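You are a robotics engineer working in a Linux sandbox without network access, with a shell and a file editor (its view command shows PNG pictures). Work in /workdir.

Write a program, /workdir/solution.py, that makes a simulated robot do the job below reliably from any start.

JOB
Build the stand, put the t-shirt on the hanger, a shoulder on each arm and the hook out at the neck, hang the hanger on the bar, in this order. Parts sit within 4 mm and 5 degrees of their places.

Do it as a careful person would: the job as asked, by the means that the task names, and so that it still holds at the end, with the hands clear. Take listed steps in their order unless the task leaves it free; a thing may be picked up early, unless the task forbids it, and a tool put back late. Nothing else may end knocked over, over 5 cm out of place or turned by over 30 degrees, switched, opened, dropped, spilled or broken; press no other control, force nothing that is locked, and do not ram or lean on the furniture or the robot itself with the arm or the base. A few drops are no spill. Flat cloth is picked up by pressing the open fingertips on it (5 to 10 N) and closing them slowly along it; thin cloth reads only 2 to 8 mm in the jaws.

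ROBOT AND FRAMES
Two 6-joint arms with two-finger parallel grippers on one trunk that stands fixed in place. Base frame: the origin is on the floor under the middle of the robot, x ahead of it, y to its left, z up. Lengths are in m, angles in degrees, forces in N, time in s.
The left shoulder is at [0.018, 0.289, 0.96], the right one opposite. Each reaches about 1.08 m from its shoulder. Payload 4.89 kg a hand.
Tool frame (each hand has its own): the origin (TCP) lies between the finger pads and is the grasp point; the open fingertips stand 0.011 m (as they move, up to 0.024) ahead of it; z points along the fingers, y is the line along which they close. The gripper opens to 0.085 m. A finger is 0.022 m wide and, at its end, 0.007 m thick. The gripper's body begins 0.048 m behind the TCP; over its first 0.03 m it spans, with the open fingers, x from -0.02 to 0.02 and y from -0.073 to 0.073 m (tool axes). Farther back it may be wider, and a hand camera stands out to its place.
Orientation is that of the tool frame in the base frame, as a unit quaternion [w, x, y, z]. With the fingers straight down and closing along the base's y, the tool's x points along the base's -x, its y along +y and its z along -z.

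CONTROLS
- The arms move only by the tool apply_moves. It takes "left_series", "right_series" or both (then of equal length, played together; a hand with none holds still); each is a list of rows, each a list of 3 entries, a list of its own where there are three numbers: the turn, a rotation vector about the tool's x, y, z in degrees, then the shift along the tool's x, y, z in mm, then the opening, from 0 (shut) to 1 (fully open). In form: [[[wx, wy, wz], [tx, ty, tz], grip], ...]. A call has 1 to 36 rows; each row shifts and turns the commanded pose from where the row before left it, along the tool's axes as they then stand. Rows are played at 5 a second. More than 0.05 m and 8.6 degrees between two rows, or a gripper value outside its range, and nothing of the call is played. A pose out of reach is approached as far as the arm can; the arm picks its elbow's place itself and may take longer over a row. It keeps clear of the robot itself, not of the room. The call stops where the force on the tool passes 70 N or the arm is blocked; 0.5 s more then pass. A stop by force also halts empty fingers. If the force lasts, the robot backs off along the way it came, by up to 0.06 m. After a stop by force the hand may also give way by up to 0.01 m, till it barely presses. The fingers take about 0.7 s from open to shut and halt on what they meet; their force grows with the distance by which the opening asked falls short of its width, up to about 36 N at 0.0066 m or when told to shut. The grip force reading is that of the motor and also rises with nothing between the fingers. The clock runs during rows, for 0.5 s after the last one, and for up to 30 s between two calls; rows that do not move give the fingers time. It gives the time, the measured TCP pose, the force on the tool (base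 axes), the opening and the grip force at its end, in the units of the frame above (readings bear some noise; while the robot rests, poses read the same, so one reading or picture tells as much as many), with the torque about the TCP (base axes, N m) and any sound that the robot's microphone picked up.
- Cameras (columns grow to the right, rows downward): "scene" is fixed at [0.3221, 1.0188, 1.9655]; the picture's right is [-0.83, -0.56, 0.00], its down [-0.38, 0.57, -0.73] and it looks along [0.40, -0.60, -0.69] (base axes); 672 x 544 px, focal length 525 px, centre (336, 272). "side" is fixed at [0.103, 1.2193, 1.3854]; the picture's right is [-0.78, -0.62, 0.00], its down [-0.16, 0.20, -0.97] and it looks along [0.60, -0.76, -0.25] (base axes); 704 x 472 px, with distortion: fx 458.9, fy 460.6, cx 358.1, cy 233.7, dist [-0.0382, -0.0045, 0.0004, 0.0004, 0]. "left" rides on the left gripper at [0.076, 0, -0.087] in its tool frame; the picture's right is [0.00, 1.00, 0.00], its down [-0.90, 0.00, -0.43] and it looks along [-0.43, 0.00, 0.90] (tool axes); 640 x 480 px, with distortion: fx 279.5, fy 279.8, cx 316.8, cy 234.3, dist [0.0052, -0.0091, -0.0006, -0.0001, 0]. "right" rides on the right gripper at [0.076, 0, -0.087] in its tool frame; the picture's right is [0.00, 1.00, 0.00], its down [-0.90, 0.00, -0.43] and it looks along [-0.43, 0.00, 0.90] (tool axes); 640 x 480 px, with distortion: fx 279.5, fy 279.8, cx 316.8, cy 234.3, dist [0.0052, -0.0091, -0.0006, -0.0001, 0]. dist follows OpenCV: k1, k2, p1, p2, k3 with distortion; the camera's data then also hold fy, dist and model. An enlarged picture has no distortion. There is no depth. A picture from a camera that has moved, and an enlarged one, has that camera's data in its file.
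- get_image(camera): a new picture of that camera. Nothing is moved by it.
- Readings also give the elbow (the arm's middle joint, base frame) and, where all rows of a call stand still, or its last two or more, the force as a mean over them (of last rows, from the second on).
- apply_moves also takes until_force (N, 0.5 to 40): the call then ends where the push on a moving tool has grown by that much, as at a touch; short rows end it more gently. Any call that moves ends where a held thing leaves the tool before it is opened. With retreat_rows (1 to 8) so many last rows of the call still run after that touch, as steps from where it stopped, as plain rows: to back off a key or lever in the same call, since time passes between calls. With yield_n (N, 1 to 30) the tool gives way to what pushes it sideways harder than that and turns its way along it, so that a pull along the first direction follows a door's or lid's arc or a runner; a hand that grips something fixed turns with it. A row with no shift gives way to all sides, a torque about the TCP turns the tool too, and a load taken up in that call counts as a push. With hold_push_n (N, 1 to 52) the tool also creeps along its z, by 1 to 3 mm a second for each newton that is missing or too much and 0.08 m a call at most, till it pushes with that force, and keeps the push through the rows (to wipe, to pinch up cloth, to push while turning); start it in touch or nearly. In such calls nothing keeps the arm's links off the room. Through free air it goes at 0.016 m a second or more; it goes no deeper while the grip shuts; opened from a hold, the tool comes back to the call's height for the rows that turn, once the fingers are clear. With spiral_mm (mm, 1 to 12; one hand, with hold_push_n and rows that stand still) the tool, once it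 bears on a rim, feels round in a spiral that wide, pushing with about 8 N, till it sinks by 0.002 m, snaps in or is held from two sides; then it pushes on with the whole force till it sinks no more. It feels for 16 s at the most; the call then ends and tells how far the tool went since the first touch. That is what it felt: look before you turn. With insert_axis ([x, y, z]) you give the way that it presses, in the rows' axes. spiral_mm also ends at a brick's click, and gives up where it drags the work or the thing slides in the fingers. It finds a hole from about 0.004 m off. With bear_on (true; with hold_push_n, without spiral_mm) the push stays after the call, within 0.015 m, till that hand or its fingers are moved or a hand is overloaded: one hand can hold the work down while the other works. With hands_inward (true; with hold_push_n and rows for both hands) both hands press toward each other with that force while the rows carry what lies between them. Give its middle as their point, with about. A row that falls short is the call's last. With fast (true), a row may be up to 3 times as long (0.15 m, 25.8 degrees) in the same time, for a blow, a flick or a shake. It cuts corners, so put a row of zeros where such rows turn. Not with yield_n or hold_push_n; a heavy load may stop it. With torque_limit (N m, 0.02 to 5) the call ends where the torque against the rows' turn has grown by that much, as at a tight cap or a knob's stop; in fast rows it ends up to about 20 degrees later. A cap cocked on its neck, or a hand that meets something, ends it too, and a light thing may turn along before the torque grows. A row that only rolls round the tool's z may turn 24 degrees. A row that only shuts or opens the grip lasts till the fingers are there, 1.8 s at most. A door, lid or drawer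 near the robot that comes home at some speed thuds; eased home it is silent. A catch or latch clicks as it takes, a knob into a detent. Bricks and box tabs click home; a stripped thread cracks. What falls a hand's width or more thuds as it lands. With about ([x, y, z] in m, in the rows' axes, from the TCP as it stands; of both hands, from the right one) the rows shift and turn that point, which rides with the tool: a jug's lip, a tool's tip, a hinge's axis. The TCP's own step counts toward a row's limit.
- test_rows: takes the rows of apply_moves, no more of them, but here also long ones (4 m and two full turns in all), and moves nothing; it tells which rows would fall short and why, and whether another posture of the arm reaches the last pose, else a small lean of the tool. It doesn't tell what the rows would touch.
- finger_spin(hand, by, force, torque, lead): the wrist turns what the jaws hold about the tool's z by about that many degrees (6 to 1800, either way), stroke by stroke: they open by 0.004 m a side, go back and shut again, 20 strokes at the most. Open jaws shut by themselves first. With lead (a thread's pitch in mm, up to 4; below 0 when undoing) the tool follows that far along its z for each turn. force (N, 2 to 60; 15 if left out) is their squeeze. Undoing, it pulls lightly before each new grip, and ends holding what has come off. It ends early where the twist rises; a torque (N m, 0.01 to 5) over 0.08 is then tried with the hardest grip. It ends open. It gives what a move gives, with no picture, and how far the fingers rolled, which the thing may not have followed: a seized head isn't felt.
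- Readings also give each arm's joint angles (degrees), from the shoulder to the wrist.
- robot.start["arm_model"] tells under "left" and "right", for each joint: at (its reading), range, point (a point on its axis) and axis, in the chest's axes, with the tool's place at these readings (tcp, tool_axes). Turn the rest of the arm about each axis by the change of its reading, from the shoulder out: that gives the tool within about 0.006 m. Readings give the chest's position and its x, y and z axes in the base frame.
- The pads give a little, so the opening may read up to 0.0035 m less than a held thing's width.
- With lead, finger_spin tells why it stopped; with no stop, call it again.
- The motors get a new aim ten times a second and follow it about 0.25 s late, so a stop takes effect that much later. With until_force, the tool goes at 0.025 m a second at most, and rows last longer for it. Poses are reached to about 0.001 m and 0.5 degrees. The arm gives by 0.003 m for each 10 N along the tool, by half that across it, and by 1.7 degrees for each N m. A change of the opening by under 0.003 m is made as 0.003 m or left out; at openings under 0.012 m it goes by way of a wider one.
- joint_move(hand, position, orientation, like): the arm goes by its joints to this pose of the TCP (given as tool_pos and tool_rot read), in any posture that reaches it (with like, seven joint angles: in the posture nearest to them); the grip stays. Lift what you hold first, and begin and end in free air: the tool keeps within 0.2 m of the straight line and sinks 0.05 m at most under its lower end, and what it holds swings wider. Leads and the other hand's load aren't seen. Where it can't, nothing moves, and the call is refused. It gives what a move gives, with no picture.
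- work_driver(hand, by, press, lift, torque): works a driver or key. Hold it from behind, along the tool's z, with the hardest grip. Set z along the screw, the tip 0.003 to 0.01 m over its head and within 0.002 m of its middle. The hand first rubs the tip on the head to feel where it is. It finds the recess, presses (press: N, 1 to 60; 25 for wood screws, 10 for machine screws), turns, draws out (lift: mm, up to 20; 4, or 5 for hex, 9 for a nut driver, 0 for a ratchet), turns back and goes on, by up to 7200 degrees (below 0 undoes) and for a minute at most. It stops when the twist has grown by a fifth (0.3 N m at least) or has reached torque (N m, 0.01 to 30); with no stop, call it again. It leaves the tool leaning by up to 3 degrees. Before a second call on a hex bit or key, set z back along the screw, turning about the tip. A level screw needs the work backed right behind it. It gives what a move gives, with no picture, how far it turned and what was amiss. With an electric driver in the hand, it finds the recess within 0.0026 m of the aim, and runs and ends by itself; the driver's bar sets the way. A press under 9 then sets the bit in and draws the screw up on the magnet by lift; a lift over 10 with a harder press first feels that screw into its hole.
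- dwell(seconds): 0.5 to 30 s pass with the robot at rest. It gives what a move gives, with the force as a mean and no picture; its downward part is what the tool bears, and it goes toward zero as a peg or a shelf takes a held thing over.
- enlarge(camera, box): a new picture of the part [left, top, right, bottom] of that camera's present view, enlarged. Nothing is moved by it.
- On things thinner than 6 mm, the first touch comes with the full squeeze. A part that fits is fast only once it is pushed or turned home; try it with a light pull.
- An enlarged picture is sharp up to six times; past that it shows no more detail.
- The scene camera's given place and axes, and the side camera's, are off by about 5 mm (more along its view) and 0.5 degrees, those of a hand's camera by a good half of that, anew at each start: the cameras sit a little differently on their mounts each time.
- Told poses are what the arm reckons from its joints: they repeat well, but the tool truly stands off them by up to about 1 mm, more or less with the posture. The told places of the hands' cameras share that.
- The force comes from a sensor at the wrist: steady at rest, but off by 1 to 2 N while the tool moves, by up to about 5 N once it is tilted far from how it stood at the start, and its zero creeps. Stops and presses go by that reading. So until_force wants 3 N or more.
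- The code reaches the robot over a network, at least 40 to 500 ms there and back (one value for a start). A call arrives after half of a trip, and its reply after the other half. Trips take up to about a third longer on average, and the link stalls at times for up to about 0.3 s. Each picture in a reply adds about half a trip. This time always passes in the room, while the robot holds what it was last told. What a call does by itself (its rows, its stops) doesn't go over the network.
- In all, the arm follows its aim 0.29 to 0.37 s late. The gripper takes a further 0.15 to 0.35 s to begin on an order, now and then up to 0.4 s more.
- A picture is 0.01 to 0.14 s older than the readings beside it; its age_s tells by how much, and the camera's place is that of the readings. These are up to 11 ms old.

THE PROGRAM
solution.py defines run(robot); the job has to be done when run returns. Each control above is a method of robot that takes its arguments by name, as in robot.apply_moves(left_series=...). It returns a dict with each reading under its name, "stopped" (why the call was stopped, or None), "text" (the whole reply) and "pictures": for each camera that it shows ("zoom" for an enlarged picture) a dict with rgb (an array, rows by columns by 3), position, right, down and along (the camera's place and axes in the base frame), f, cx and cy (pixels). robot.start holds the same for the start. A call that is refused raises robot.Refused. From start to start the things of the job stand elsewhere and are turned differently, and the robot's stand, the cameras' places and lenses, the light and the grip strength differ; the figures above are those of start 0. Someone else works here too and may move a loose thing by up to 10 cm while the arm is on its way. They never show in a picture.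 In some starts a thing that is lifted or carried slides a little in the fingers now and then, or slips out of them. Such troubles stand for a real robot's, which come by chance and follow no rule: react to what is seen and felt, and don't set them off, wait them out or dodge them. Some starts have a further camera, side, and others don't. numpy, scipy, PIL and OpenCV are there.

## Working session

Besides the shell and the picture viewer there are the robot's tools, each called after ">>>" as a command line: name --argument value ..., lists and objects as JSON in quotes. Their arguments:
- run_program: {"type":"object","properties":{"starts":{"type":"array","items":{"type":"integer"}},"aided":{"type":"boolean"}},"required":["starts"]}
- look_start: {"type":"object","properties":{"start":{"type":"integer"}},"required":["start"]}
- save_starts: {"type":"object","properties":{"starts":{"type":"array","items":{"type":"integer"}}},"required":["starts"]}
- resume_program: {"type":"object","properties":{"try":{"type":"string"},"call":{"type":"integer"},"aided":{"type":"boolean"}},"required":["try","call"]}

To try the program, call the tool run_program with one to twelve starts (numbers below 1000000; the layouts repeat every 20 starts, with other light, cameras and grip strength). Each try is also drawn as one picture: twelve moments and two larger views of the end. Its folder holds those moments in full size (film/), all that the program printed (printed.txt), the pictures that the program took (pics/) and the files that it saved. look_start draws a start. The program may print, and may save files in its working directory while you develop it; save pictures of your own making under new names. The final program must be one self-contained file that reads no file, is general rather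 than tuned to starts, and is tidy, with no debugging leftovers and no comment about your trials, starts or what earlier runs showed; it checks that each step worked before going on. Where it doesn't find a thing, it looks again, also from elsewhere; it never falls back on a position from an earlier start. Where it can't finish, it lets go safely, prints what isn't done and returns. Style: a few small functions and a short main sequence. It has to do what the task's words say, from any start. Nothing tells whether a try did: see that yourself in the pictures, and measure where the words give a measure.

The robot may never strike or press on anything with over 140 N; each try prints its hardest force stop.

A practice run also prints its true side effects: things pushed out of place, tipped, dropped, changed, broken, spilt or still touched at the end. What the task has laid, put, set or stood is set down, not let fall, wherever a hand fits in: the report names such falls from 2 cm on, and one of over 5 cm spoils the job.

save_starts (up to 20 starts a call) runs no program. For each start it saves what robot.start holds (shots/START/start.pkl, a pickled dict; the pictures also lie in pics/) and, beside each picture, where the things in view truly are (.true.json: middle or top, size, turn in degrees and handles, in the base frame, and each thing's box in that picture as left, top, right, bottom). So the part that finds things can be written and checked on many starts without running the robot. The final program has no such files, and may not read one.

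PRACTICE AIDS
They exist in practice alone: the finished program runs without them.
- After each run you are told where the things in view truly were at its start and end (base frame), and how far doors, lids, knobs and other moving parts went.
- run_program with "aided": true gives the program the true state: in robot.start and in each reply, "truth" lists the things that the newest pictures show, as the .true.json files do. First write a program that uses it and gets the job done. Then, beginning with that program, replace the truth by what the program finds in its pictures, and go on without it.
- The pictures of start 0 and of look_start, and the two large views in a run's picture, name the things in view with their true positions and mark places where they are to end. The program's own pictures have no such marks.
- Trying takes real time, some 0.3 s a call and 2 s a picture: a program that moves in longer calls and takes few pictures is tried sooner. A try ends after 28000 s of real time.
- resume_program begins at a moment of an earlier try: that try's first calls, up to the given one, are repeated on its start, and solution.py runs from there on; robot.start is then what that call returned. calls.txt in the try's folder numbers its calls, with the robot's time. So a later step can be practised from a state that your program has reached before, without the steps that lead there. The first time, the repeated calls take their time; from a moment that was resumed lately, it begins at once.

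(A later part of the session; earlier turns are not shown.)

View /tmp/m1.png

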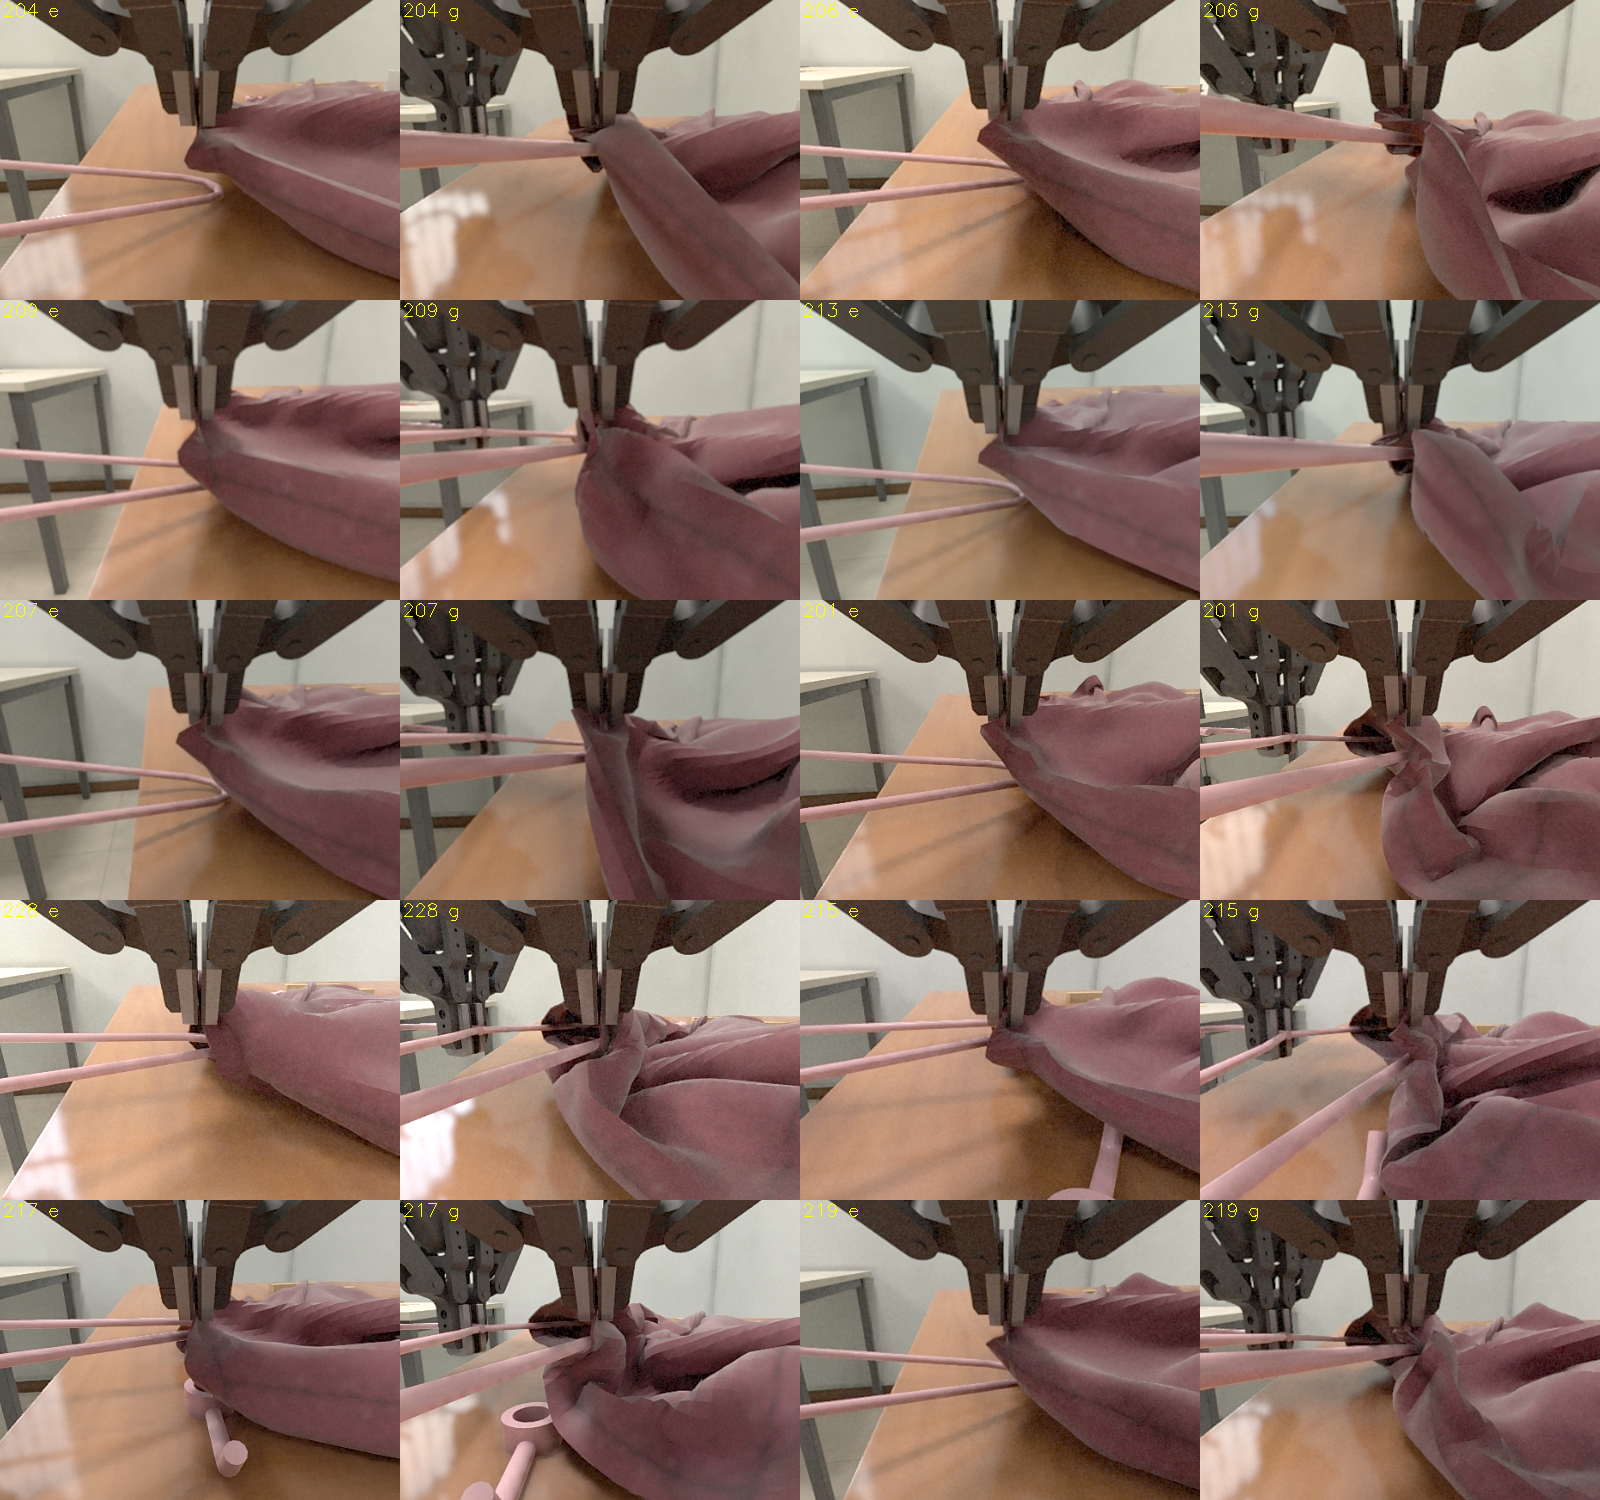

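```bash
cd /workdir && ls && wc -l src/*.py exp/dev.py exp/as2.py exp/sh18.py && cat src/a_core.py
```

```text
__pycache__
build.sh
dev
exp
pics
runs
shots
solution.py
src
start0
  189 src/a_core.py
   65 src/b_kin.py
   77 src/c_cam.py
  135 src/d_plan.py
   76 src/e_parts.py
  215 src/f_see.py
  160 src/g_find.py
  167 src/h_hold.py
  328 src/i_stand.py
  152 src/j_shirt.py
  234 src/k_hanger.py
   22 exp/dev.py
   72 exp/as2.py
   91 exp/sh18.py
 1983 total
from contextlib import contextmanager
from itertools import chain as iter_chain, product

import numpy as np
import cv2
from scipy import ndimage, optimize
from scipy.spatial.distance import cdist
from scipy.spatial.transform import Rotation

HANDS = ('left', 'right')
OTHER = {'left': 'right', 'right': 'left'}
SIDE = {'left': 1, 'right': -1}
X, Y, Z = np.eye(3)
SPAN = 0.085


class Failed(Exception):
    """A step did not work."""


def unit(v):
    return np.asarray(v, float) / np.linalg.norm(v)


def turn(axis, degrees):
    return Rotation.from_rotvec(unit(axis) * np.radians(degrees)).as_matrix()


def frame(p, R=np.eye(3)):
    T = np.eye(4)
    T[:3, :3], T[:3, 3] = R, p
    return T


def aim(p, along, camera_side):
    """Tool pose at p with the fingers along `along` and the camera toward `camera_side`."""
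    z = unit(along)
    y = unit(np.cross(z, camera_side))
    return frame(p, np.column_stack([np.cross(y, z), y, z]))


def tool(p, yaw=0.0, lean=0.0, roll=0.0):
    """Tool pose: fingers down, leaned by `lean` toward the heading `yaw`, rolled about themselves."""
    return frame(p, turn(Z, yaw) @ turn(Y, 180 - lean) @ turn(Z, roll))


def shifted(T, d):
    return frame(T[:3, 3] + d, T[:3, :3])


def heading(degrees):
    return np.array([np.cos(np.radians(degrees)), np.sin(np.radians(degrees)), 0.0])


def yaw_of(v):
    return float(np.degrees(np.arctan2(v[1], v[0])))


def wrap(degrees, period=360):
    return (degrees + period / 2) % period - period / 2


def angle_between(A, B):
    return float(np.degrees(Rotation.from_matrix(A[:3, :3].T @ B[:3, :3]).magnitude()))


def blend(A, B, s):
    w = Rotation.from_matrix(A[:3, :3].T @ B[:3, :3]).as_rotvec()
    return frame(A[:3, 3] + s * (B[:3, 3] - A[:3, 3]), A[:3, :3] @ Rotation.from_rotvec(w * s).as_matrix())


def steps_between(A, B, step, swing):
    return max(1, int(np.ceil(max(np.linalg.norm(B[:3, 3] - A[:3, 3]) / step, angle_between(A, B) / swing))))


def choose(options, rate, trouble):
    """The first option that rates well, else the best one that is possible at all."""
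    best, top = None, 0
    for option in options:
        score = rate(option)
        if score >= 0.7:
            return option
        if score > top:
            best, top = option, score
    if not top:
        raise Failed(trouble)
    return best


def retry(rig, step, times):
    for attempt in range(times - 1):
        try:
            return step(rig, attempt)
        except Failed as trouble:
            print(f'{trouble}; trying again')
    return step(rig, times - 1)


def rows_of(start, poses, grip):
    rows = []
    for k, T in enumerate(poses):
        D = np.linalg.inv(start) @ T
        rows.append([np.degrees(Rotation.from_matrix(D[:3, :3]).as_rotvec()).tolist(), (D[:3, 3] * 1000).tolist(),
                     float(grip[k] if np.ndim(grip) else grip)])
        start = T
    return rows


class Rig:
    """The robot, its last readings and what it knows of the things round it."""

    def __init__(self, robot):
        self.robot = robot
        self.now = dict(robot.start)
        self.fixed = {}
        self.loose = []
        self.held = dict.fromkeys(HANDS)
        self.sockets = {}
        self.random = np.random.default_rng(0)
        self.mounts = {h: np.zeros(3) for h in HANDS}
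        self.grip = {h: (1.0 if self.now[h + '_finger_gap'] > 0.08 else 0.0 if self.now[h + '_grip_force'] > 5 else self.now[h + '_finger_gap'] / SPAN) for h in HANDS}

    def call(self, name, **args):
        reply = getattr(self.robot, name)(**args)
        self.now.update(reply)
        return reply

    def pose(self, hand):
        w, x, y, z = self.now[hand + '_tool_rot']
        return frame(self.now[hand + '_tool_pos'], Rotation.from_quat([x, y, z, w]).as_matrix())

    def gap(self, hand):
        return self.now[hand + '_finger_gap']

    def force(self, hand):
        return np.array(self.now[hand + '_force'])

    def torque(self, hand):
        return np.array(self.now[hand + '_torque'])

    def joints(self, hand):
        return np.delete(np.array(self.now[hand + '_joint angles']), 2)

    def play(self, paths, grips=None, **options):
        """Plays equally long lists of poses; returns why it was stopped, or None."""
        self.grip.update(grips or {})
        rows = {h: rows_of(self.pose(h), path, self.grip[h]) for h, path in paths.items()}
        for h in paths:
            self.grip[h] = rows[h][-1][2]
        count = len(next(iter(rows.values())))
        for k in range(0, count, 36):
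            reply = self.call('apply_moves', **{h + '_series': r[k:k + 36] for h, r in rows.items()}, **options)
            if reply['stopped']:
                return reply['stopped']
        return None

    def move(self, step=0.04, swing=8.0, rest=0, grips=None, options=None, **goals):
        """Straight moves through one pose or a list of poses for each hand named."""
        goals = {h: (g if isinstance(g, list) else [g]) for h, g in goals.items()}
        at = {h: self.pose(h) for h in goals}
        paths = {h: [] for h in goals}
        for k in range(len(next(iter(goals.values())))):
            n = max(steps_between(at[h], goals[h][k], step, swing) for h in goals)
            for h in goals:
                paths[h] += [blend(at[h], goals[h][k], (i + 1) / n) for i in range(n)]
                at[h] = goals[h][k]
        for h in goals:
            paths[h] += [at[h]] * rest
        return self.play(paths, grips, **(options or {}))

    def go(self, hand, goal, **args):
        return self.move(**{hand: goal}, **args)

    def jaws(self, hand, opening, rows=3):
        self.play({hand: [self.pose(hand)] * rows}, {hand: opening})
        return self.gap(hand)

    def picture(self, camera, box=None):
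        """A picture, with the camera's place corrected and a mask of what the robot doesn't hide."""
        if box is None:
            pic = self.call('get_image', camera=camera)['pictures'][camera]
        else:
            pic = self.call('enlarge', camera=camera, box=[int(v) for v in box])['pictures']['zoom']
        pic = {key: np.array(value) if isinstance(value, list) else value for key, value in pic.items()}
        balls = [arm_balls(h, self.joints(h), self.gap(h), NOTHING) for h in HANDS if h != camera]
        if camera in HANDS:
            pic['position'] = pic['position'] + self.pose(camera)[:3, :3] @ self.mounts[camera]
            balls.append(carried(self.pose(camera), np.vstack([HAND_BALLS[[2, 5, 6, 7]], finger_balls(self.gap(camera))])))
        return dict(pic, clear=clear_of(pic, np.vstack(balls)))
```

```bash
cd /workdir && cat src/j_shirt.py
```

```text
# ---------------------------------------------------------------- spreading the shirt

SLEEVE_UP = tool([0.6, 0.24, 1.4], -20, 15, 28)
NECK_LEVEL = SLEEVE_UP[:3, 3] + [0.002, 0.008, -0.317]  # under the held sleeve, as high as the neck hangs
FINGERTIP = 0.024
PAR = dict(deep=0.01, slide=0.036, height=0.05, lean=45, skew=-8, nose=0.046, side=0.047, above=0.014, reach=0.265, last=0.06, tug=0.025, dip=60, pitch=20)


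def has_cloth(rig, hand):
    return 0.0011 < rig.gap(hand) < 0.012


def sleeve_in(pics, near):
    """The corner of the cloth that lies nearest to the left hand."""
    view = TopView(pics, [*near[:2], 0.733], (0.3, 0.3), 0.002)
    cloth = ndimage.binary_opening(ndimage.binary_closing(view.share['purple'] > 0.9, iterations=2), iterations=3)
    labels, count = ndimage.label(cloth)
    sizes = np.bincount(labels.ravel())[1:] * view.pixel ** 2
    if not count or sizes.max() < 0.012:
        raise Failed('the shirt is not in sight')
    heap = view.point(np.argwhere(labels == 1 + sizes.argmax())[:, ::-1])
    reach = heap @ heading(135)
    return heap[reach > reach.max() - 0.008].mean(0) + [-0.003, 0.009, 0]


def take_sleeve(rig):
    if not len(rig.fixed['shirt']):
        survey(rig)
    if not len(rig.fixed['shirt']):
        raise Failed('the shirt is not in sight')
    middle = rig.fixed['shirt'][:, :3].mean(0)
    rig.fixed['shirt'] = NOTHING
    spots = [middle + [-0.08, y, 0] for y in (0, 0.14)]
    tip = sleeve_in([look_at(rig, 'left', spot, 0.9, from_above('left', spot, 0.36)) for spot in spots], middle)
    T = tool([*tip[:2], TABLE + FINGERTIP], 135)
    travel(rig, 'right', neck_view(75), 1)
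    travel(rig, 'left', shifted(T, 0.1 * Z), 0.6)
    rig.go('left', [shifted(T, 0.02 * Z), T], step=0.03)
    rig.jaws('left', 0, 1)
    if not has_cloth(rig, 'left'):
        let_go(rig, 'left', 0.15 * Z)
        raise Failed('the left hand missed the sleeve')


def hoist(rig, T, up=True):
    """Draws the sleeve up from the table at T till the shirt hangs free, or lets it down there."""
    way = [T, shifted(T, 0.256 * Z), tool(SLEEVE_UP[:3, 3] + 0.12 * Y, 45, 8), SLEEVE_UP]
    if rig.go('left', way[1:] if up else way[2::-1], step=0.048, swing=8.5, rest=8 * up) or not has_cloth(rig, 'left'):
        raise Failed('the sleeve slipped')


def neck_view(yaw):
    return sighting(NECK_LEVEL - 0.055 * Y, 0.24, yaw, 90, 0, 25)


def cloth_on(pic, grid):
    """Which points of a grid a picture shows as cloth, and how bright."""
    pixels = project(pic, grid)
    r, g, b = np.moveaxis(cv2.GaussianBlur(sample(pic['rgb'].astype(np.float32), pixels), (0, 0), 1), -1, 0)
    return (r > 1.35 * g) & (b > 0.88 * g - 3) & (sample(pic['clear'], pixels) > 0.99), r


def lip_in(pic, spots):
    """For each of the spots at the neck's level, how clearly a picture shows the right edge of a dark, slanting slit there."""
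    middle = NECK_LEVEL - 0.055 * Y
    ahead, toward = middle - pic['position'], spots - pic['position']
    across = unit(np.cross(ahead, Z))
    down, right = np.mgrid[-12:13, -130:130][..., None] / 1000
    darkness = []
    for slant in np.arange(-0.2, 0.9, 0.15):
        cloth, red = cloth_on(pic, middle + (right + slant * down) * across - down * Z)
        darkness.append((cloth * np.log(np.clip(np.median(np.r_[red[cloth], 1]) / (red + 1), 1, 4))).mean(0))
    edges = ndimage.correlate1d(darkness, [0.15, 0.2, 0.3, 0.35, 0, -0.45, -0.35, -0.2, 0]).max(0)
    return np.interp((toward @ across) * (ahead @ ahead) / (toward @ ahead), right[0, :, 0], edges)


def find_neck(rig):
    """The middle of the collar's back edge; None if it is hidden."""
    spots = NECK_LEVEL + np.array([radius * heading(yaw) for radius in np.arange(0.03, 0.09, 0.001) for yaw in range(-170, -10)])
    scores = []
    for yaw in (75, 50, 25):
        rig.go('right', neck_view(yaw), step=0.048, swing=8.5, grips={'right': 1})
        scores.append(lip_in(rig.picture('right'), spots))
    best = np.sum(scores, 0).argmax()
    return spots[best] if np.median(scores, 0)[best] > 0.6 else None


def twirl(rig, degrees):
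    """Turns the hanging shirt."""
    rig.go('left', [SLEEVE_UP @ frame(0 * Z, turn(Z, -np.clip(degrees, -70, 110)))], swing=8.5, rest=10)


def pinch_collar(rig, neck, attempt):
    """Puts one finger into the neck, slides it down toward the shoulder seam and shuts the jaws on the collar's back."""
    yaw, aside, deep = ((122, 0, 0), (135, 0.003, 0.006), (112, -0.002, 0.004))[attempt % 3]
    T = tool(neck, yaw_of(neck - NECK_LEVEL) + yaw, 90, -22) @ frame([0, aside, deep])
    way = [0, 0, -0.006], [0, -0.012, -0.004], [0.004, -0.013, PAR['deep']], [PAR['slide'] - 0.002 * min(attempt, 4), -0.014, PAR['deep']]
    rig.go('right', [T @ frame(-0.085 * Z), T @ frame(-0.045 * Z)], step=0.048, grips={'right': 0.27})
    moment(rig, 'c')
    rig.go('right', [T @ frame(p) for p in way], step=0.015)
    rig.jaws('right', 0, 1)
    moment(rig, 'd')
    if not has_cloth(rig, 'right') or rig.gap('right') > 0.0022:
        let_go(rig, 'right', -0.12 * rig.pose('right')[:3, 2])
        raise Failed('the right hand missed the collar')


def bench(rig):
    """Where the collar is laid down: x runs toward the hem, y toward the sleeve that the left hand holds."""
    left, right = (rig.sockets[hand] for hand in HANDS)
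    return frame([(left[0] + right[0]) / 2 - 0.3, 0.02, TABLE], turn(Z, yaw_of(left - right) - 90 + PAR['skew']))


def collar_up(rig):
    return bench(rig) @ tool([0, 0, PAR['height'] + FINGERTIP], 90, PAR['lean'])


def lay_down(rig):
    """Lays the shirt on its front, with the neck toward the robot, and lets go of the sleeve."""
    span = np.linalg.norm((rig.pose('left') - rig.pose('right'))[:3, 3]) - 0.012
    wide, W = np.sqrt(span ** 2 - 0.1 ** 2) - 0.01, bench(rig)
    way = [(0.155, 0.52, 0), (0.19, 0.36, 0), (0.185, 0.245, 0), (0.09, 0.11 + PAR['height'], 0.4), (0, PAR['height'], 1)]
    left = [W @ tool([x + 0.08 * f, wide, FINGERTIP + max(z - 0.1 * (1 - f), 0.03)], -25, 30, 30 - 60 * f) for x, z, f in way]
    right = [W @ tool([x, 0, FINGERTIP + z], 70 + 20 * f, 45 - 15 * f) for x, z, f in way]
    rig.move(step=0.048, swing=8.5, rest=3, left=[shifted(blend(rig.pose('left'), left[0], 0.4), [0, 0.04, 0.03]), left[0]],
             right=[blend(rig.pose('right'), right[0], 0.5), right[0]])
    rig.move(step=0.03, left=left[1:] + left[-1:], right=right[1:] + [collar_up(rig)])
    if not has_cloth(rig, 'right'):
        rig.go('right', shifted(rig.pose('right'), [0, -0.15, 0.15]))
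        raise Failed('the collar slipped')
    rig.jaws('left', 0.6, 1)
    rig.go('left', shifted(left[-1], [-0.03, 0.04, 0.1]), step=0.048)


def open_neck(rig, attempt):
    """Gets the shirt to lie on its front, with the back of its collar held up by the right hand."""
    if not has_cloth(rig, 'left'):
        take_sleeve(rig)
    if rig.pose('left')[2, 3] < 1:
        hoist(rig, rig.pose('left'))
    neck = find_neck(rig)
    turned, off = -yaw_of(rig.pose('left')[:3, 0] @ SLEEVE_UP[:3, :3]), 70 if neck is None else -82 - yaw_of(neck - NECK_LEVEL)
    if abs(off) > 35:
        if neck is None and attempt % 2:
            hoist(rig, tool([bench(rig)[0, 3], 0.55, TABLE + 0.05], 135), up=False)
        else:
            twirl(rig, turned + off)
        raise Failed('the neck does not face the right hand')
    pinch_collar(rig, neck, attempt)
    lay_down(rig)
```

```bash
cd /workdir && cat src/k_hanger.py
```

```text
# ---------------------------------------------------------------- putting the shirt on the hanger

HOOK_BACK = np.array([-0.022, 0, 0.042])
STRETCH_GIVE = 0.0006  # how far the two hands together give for each N between them


def stem_grip(lean=0):
    """The pads are a little wider than the stem is long, so they sit on it askew."""
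    along = turn(X, -lean) @ -Y
    return frame(0 * Z, turn(Y, -5)) @ aim(0.001 * Z - 0.006 * along, along, Z)


def stem_grips(rig, part):
    """(ease, pose, grip); the jaws may come down a little turned, and then turn the hanger to that pose."""
    room = Room(rig, 'left', gap=0.03, without=[part])
    for lean, twist in product(range(0, 41, 2), (5, 2, 8, -1, 11, -4, 14)):
        P, G = part.pose @ frame(0 * Z, turn(Y, twist)), stem_grip(lean)
        q = joints_for('left', shifted(P @ G, 0.09 * Z))
        yield min(3.5 * room.ease(P @ G, shifted(P @ G, 0.09 * Z)), 0 if q is None else (q[2] - 12) / 12), P, G


def square_grip(rig):
    """Leans the hook on the table, which turns the hanger in the jaws till it stands square to the fingers."""
    T = frame([bench(rig)[0, 3], 0.55, TABLE + 0.023], turn(Z, 90) @ turn(X, 106)) @ stem_grip()
    travel(rig, 'left', shifted(T, 0.07 * Z))
    rig.go('left', [T, T, shifted(T, 0.04 * Z)], step=0.01)
    rig.held['left'] = Part('hanger', np.linalg.inv(stem_grip()))


def fetch_hanger(rig, attempt):
    """Takes the hanger by its stem in the left hand."""
    part = next((p for p in rig.loose if p.kind == 'hanger'), None)
    if not part:
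        raise Failed('the hanger is not in sight')
    spot = placed(part.pose, -0.04 * Z)
    pic = look_at(rig, 'left', spot, 0.6, from_above('left', spot, 0.36))
    score, P = edge_fit(pic, part.pose, SOLIDS['hanger'], [0.02 * X, 0.02 * Y], [6 * Z])
    rig.loose[rig.loose.index(part)] = part = Part('hanger', P)
    ease, *plan = easiest(stem_grips(rig, part))
    if score < 0.3 or not ease:
        raise Failed('the hanger is not to be had where it was seen')
    pick(rig, 'left', part, *plan)
    square_grip(rig)


def holding(rig, hand, H):
    return H @ np.linalg.inv(rig.held[hand].pose)


def lead(rig, stances, **how):
    """Moves the hanger and the pinched collar through pairs of poses; goes on after a stop if its force has passed."""
    for _ in range(3):
        corners = np.array([(held_pose(rig, 'left'), rig.pose('right'))] + stances)[..., :3, 3].reshape(-1, 6)
        stop = rig.move(left=[holding(rig, 'left', H) for H, _ in stances], right=[T for _, T in stances], **how)
        if not has_cloth(rig, 'right') or not holds(rig, 'left') or stop and tension(rig) > 25:
            break
        if not stop:
            return
        away = np.linalg.norm(corners - np.r_[held_pose(rig, 'left')[:3, 3], rig.pose('right')[:3, 3]], axis=1)
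        stances = stances[np.argmin(away[:-1] + away[1:] - np.linalg.norm(np.diff(corners, axis=0), axis=1)):]
    raise Failed(f'the collar does not follow: {stop}')


def level_hanger(rig, x, y, z, yaw):
    """The hanger lying level with its first tip at a point of the bench, pointing along `yaw`."""
    return bench(rig) @ frame([x, y, z], turn(Z, yaw + 180) @ turn(X, 90)) @ frame([0.184, 0, 0.104])


def stance(H, x, z, above, yaw, lean=52):
    """The hanger's pose, and the right hand's over its point (x, z), at `yaw` to the way in which the first arm points."""
    return H, tool(placed(H, [x, above, z]), yaw_of(-H[:3, 0]) + yaw, lean)


def thread_way(rig, attempt):
    T, H = collar_up(rig), raised_hanger(rig)
    y, z = np.array([PAR['side'], PAR['nose']]) + ((0, 0), (0.004, 0.007), (-0.004, -0.007))[attempt % 3]
    return [(level_hanger(rig, -0.05, y - 0.012, z, 33), T), (level_hanger(rig, 0.015, y, z, 36), T),
            (level_hanger(rig, 0.036, 0.066, z + 0.002, 43), shifted(T, (z - 0.038) * Z)),
            (level_hanger(rig, 0.055, 0.09, 0.046, 50), shifted(T, [0.012, 0, 0.012])),
            stance(level_hanger(rig, 0.07, 0.16, 0.042, 65), -0.03, -0.13, 0.04, 28),
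            stance(level_hanger(rig, 0.068, 0.26, 0.042, 78), 0.06, -0.125, 0.036, 18),
            stance(H, 0.11, -0.118, 0.033, 15), stance(H, 0.16, -0.118, 0.033, 8), stance(H, 0.162, -0.16, 0.027, -15)]


def raised_hanger(rig):
    return level_hanger(rig, 0.1, 0.27, 0.075, 76)


def tension(rig):
    """How hard the collar pulls at the hanger."""
    return np.linalg.norm(rig.force('left')[:2])


def thread(rig, attempt):
    """Pushes the hanger's first arm through the neck into the sleeve, and draws the collar taut along the second."""
    way = thread_way(rig, attempt)
    if not attempt:
        travel(rig, 'left', shifted(holding(rig, 'left', way[0][0]), 0.02 * Z))
    lead(rig, way[:2], step=0.025)
    moment(rig, 'e')
    lead(rig, way[2:6], step=0.02)
    moment(rig, 'g')
    lead(rig, way[6:], step=0.02)
    moment(rig, 'i')
    if tension(rig) < 7:
        lead(rig, way[::-1], step=0.03)
        raise Failed('the hanger did not go into the neck')


def stretch(rig, attempt):
    """Carries the taut collar round the end of the second arm, on a circle about the stem so that no finger touches the wire."""
    H, radius = raised_hanger(rig), PAR['reach'] - 0.003 * attempt - STRETCH_GIVE * tension(rig)
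    first = yaw_of((np.linalg.inv(H) @ rig.pose('right'))[::2, 3])
    way = [stance(H, *(radius - 0.003 * max(angle + 21, 0)) * heading(angle)[:2], PAR['above'] + 0.004 * attempt, -87.6 - angle)
           for angle in np.linspace(min(first, -22), -11, 10)]
    lead(rig, way + [stance(H, 0.17, -0.03, 0.02, -75)], step=0.018, swing=7)
    moment(rig, 'l')


def lift_shirt(rig):
    """Lifts the hanger with the collar held beside its stem, and dips the first arm so that the sleeve slides out along it."""
    H = raised_hanger(rig)
    beside = np.linalg.inv(H) @ stance(H, PAR['last'], -0.025, 0.028, -10, 63)[1]
    way = [H] + [frame(p, turn(Z, yaw + 180) @ turn(X, 90) @ turn(Z, dip) @ turn(X, -pitch)) for p, yaw, dip, pitch in
                 ((H[:3, 3] + [-0.03, -0.07, 0.16], 75, 0.55 * PAR['dip'], 0), ([0.49, 0, 1.1], 85, PAR['dip'], PAR['pitch']),
                  ([0.48, 0.02, 1.26], 88, PAR['dip'], PAR['pitch']), ([0.48, 0.03, 1.26], 88, 8, PAR['pitch']))]
    lead(rig, [stance(H, 0.14, -0.03, 0.03, -70), (H, H @ beside)], step=0.02)
    moment(rig, 'p')
    lead(rig, [(P, P @ beside) for P in way[1:-1]], step=0.045)
    moment(rig, 'k')
    lead(rig, [(P, P @ beside) for P in way[-1:]], step=0.045)
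    rig.jaws('right', 0.2, 1)
    rig.go('right', rig.pose('right') @ frame(-0.08 * Z), step=0.03)
    moment(rig, 'm')


def dress(rig):
    for step, times in ((open_neck, 8), (fetch_hanger, 3), (thread, 3), (stretch, 4)):
        retry(rig, step, times)
    lift_shirt(rig)


# ---------------------------------------------------------------- hanging it up

def pass_hanger(rig):
    """Passes the dressed hanger to the right hand, which takes the hook's back between its flat pads."""
    way = [held_pose(rig, 'left'), frame([0.52, 0.04, 1.3], turn(Z, -40) @ turn(X, 58)), frame([bench(rig)[0, 3], 0, 1.3], turn(Z, 20) @ turn(X, 50))]
    along = turn(Y, 20) @ X
    T = way[-1] @ aim(HOOK_BACK - 0.011 * along, along, -Z)
    rig.move(step=0.048, swing=8.5, left=[holding(rig, 'left', H) for H in way],
             right=[tool([0.46, -0.22, 1.36], 70, 60), tool([0.48, -0.25, 1.33], 35, 65), shifted(T @ frame(-0.07 * Z), [0, -0.03, 0.02])])
    moment(rig, 'q')
    take_over(rig, 'right', T)
    let_go(rig, 'left', -0.1 * rig.pose('left')[:3, 2])


def measure_hook(rig):
    """Finds how the hanger has slid and turned in the right hand."""
    P = held_pose(rig, 'right') @ frame(HOOK_BACK)
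    x, y, z = P[:3, :3].T
    hook = [(a - HOOK_BACK, b - HOOK_BACK, r) for a, b, r in SOLIDS['hanger'][-9:]]
    score, P = edge_fit(zoom_on(rig, 'left', placed(P, 0.02 * X), 0.14), P, hook, [0.005 * x, 0.006 * z], [15 * y])
    if score > 0.3:
        rig.held['right'] = Part('hanger', np.linalg.inv(rig.pose('right')) @ P @ frame(-HOOK_BACK))


def neck_offset(pic, H):
    """How far along the hanger the neck sits from its hook: the middle of the bare stretch of wire."""
    down, along = np.mgrid[-10:10, -88:89] / 500
    wire = np.interp(abs(along), *np.transpose(HANGER_ARM[:4])) - 0.04 * abs(along)
    cloth = ndimage.binary_opening(cloth_on(pic, placed(H, np.stack([along, 0 * along, wire - down], -1)))[0], np.ones((7, 3)))
    stretches, count = ndimage.label(~cloth[11])
    bare = along[0, stretches == 1 + np.bincount(stretches)[1:].argmax()] if count else [1]
    if np.abs(bare).max() > 0.17:
        raise Failed('the shirt does not sit on both arms of the hanger')
    return bare.mean()


def sleeve_edge(pic, H):
    """How far out the cloth reaches just under the first arm."""
    z, x = np.mgrid[-82:-68, -120:-40] / 500
    return x[0, np.argmax(np.r_[cloth_on(pic, placed(H, np.stack([x, 0 * x, z], -1)))[0].mean(0)[:-1], 1] > 0.6)]


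def centre_shirt(rig):
    """Holds the hanger upright and draws the near sleeve out till the neck sits evenly round the hook."""
    H = frame([bench(rig)[0, 3], -0.17, 1.45], turn(Z, -5))
    view = sighting(H[:3, 3] - 0.06 * Z, 0.33, -65, 86, 0, 25)
    rig.move(right=holding(rig, 'right', H), left=view, step=0.048, swing=8.5, rest=2, grips={'left': 1})
    for pulls in range(5):
        measure_hook(rig)
        H, pic = held_pose(rig, 'right'), rig.picture('left')
        moment(rig, f'z{pulls}')
        off = neck_offset(pic, H)
        if off < 0.015 or pulls == 4:
            break
        T = H @ tool([sleeve_edge(pic, H) + 0.02, 0, -0.152], -38, 88)
        rig.go('left', [shifted(T @ frame(-0.13 * Z), 0.06 * Y), T @ frame(-0.09 * Z), T], step=0.04)
        rig.jaws('left', 0, 1)
        way = [H @ tool([-0.185 - out, 0, z], -38, 88) for out, z in ((0.025, -0.15), (off + PAR['tug'], -0.12))]
        rig.go('left', way, step=0.005, options=dict(until_force=7))
        moment(rig, f'y{pulls}')
        rig.jaws('left', 1, 1)
        rig.go('left', [shifted(rig.pose('left') @ frame(-0.06 * Z), 0.06 * Y), view], step=0.048)


def measure_rail(rig):
    """The pose of the bar's middle, with y along it."""
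    left, right = (on_post(rig, hand, BAR_HEIGHT) for hand in HANDS)
    B = frame((left + right) / 2, turn(Z, yaw_of(left - right) - 90))
    pic = look_at(rig, 'left', B[:3, 3], 0.3, [(distance, yaw, lean, 0, 25) for lean in (125, 115) for distance in (0.3, 0.42, 0.55) for yaw in (-25, -35, -45, -55)])
    score, B = edge_fit(pic, B, [rod([0, y, 0], [0, y + 0.05, 0], 0.008) for y in (-0.1, -0.05, 0, 0.05)], [0.05 * B[:3, 0]], [6 * Z])
    if score < 0.2:
        raise Failed('the bar is not seen where it should be')
    return B


def hanging_way(P):
    """The hanger's poses as its hook goes over a point of the bar."""
    return [P @ frame(0 * Z, turn(Y, -tilt)) @ frame(-np.array([x, 0, z])) for x, z, tilt in
            ((0.26, 0.02, 0), (0.06, 0.02, 10), (0.018, 0.025, 10), (0.006, 0.04, 10), (0.002, 0.054, 8), (-0.001, 0.063, 6))]


def hang_up(rig, B):
    room = Room(rig, 'right', load=NOTHING, beside=NOTHING, without=['bar'])
    spots = (B @ frame(-off * Y, turn(Z, yaw)) for off in np.arange(0, 0.11, 0.02) for yaw in (15, 25, 5))
    way = hanging_way(choose(spots, lambda P: room.ease(*(holding(rig, 'right', H) for H in hanging_way(P))), 'the bar is out of reach'))
    rig.go('right', [holding(rig, 'right', H) for H in way[:2]], step=0.03)
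    moment(rig, 's')
    rig.go('right', [holding(rig, 'right', H) for H in way[2:]], step=0.008)
    moment(rig, 't')
    let_go(rig, 'right', -0.12 * rig.pose('right')[:3, 2])
```

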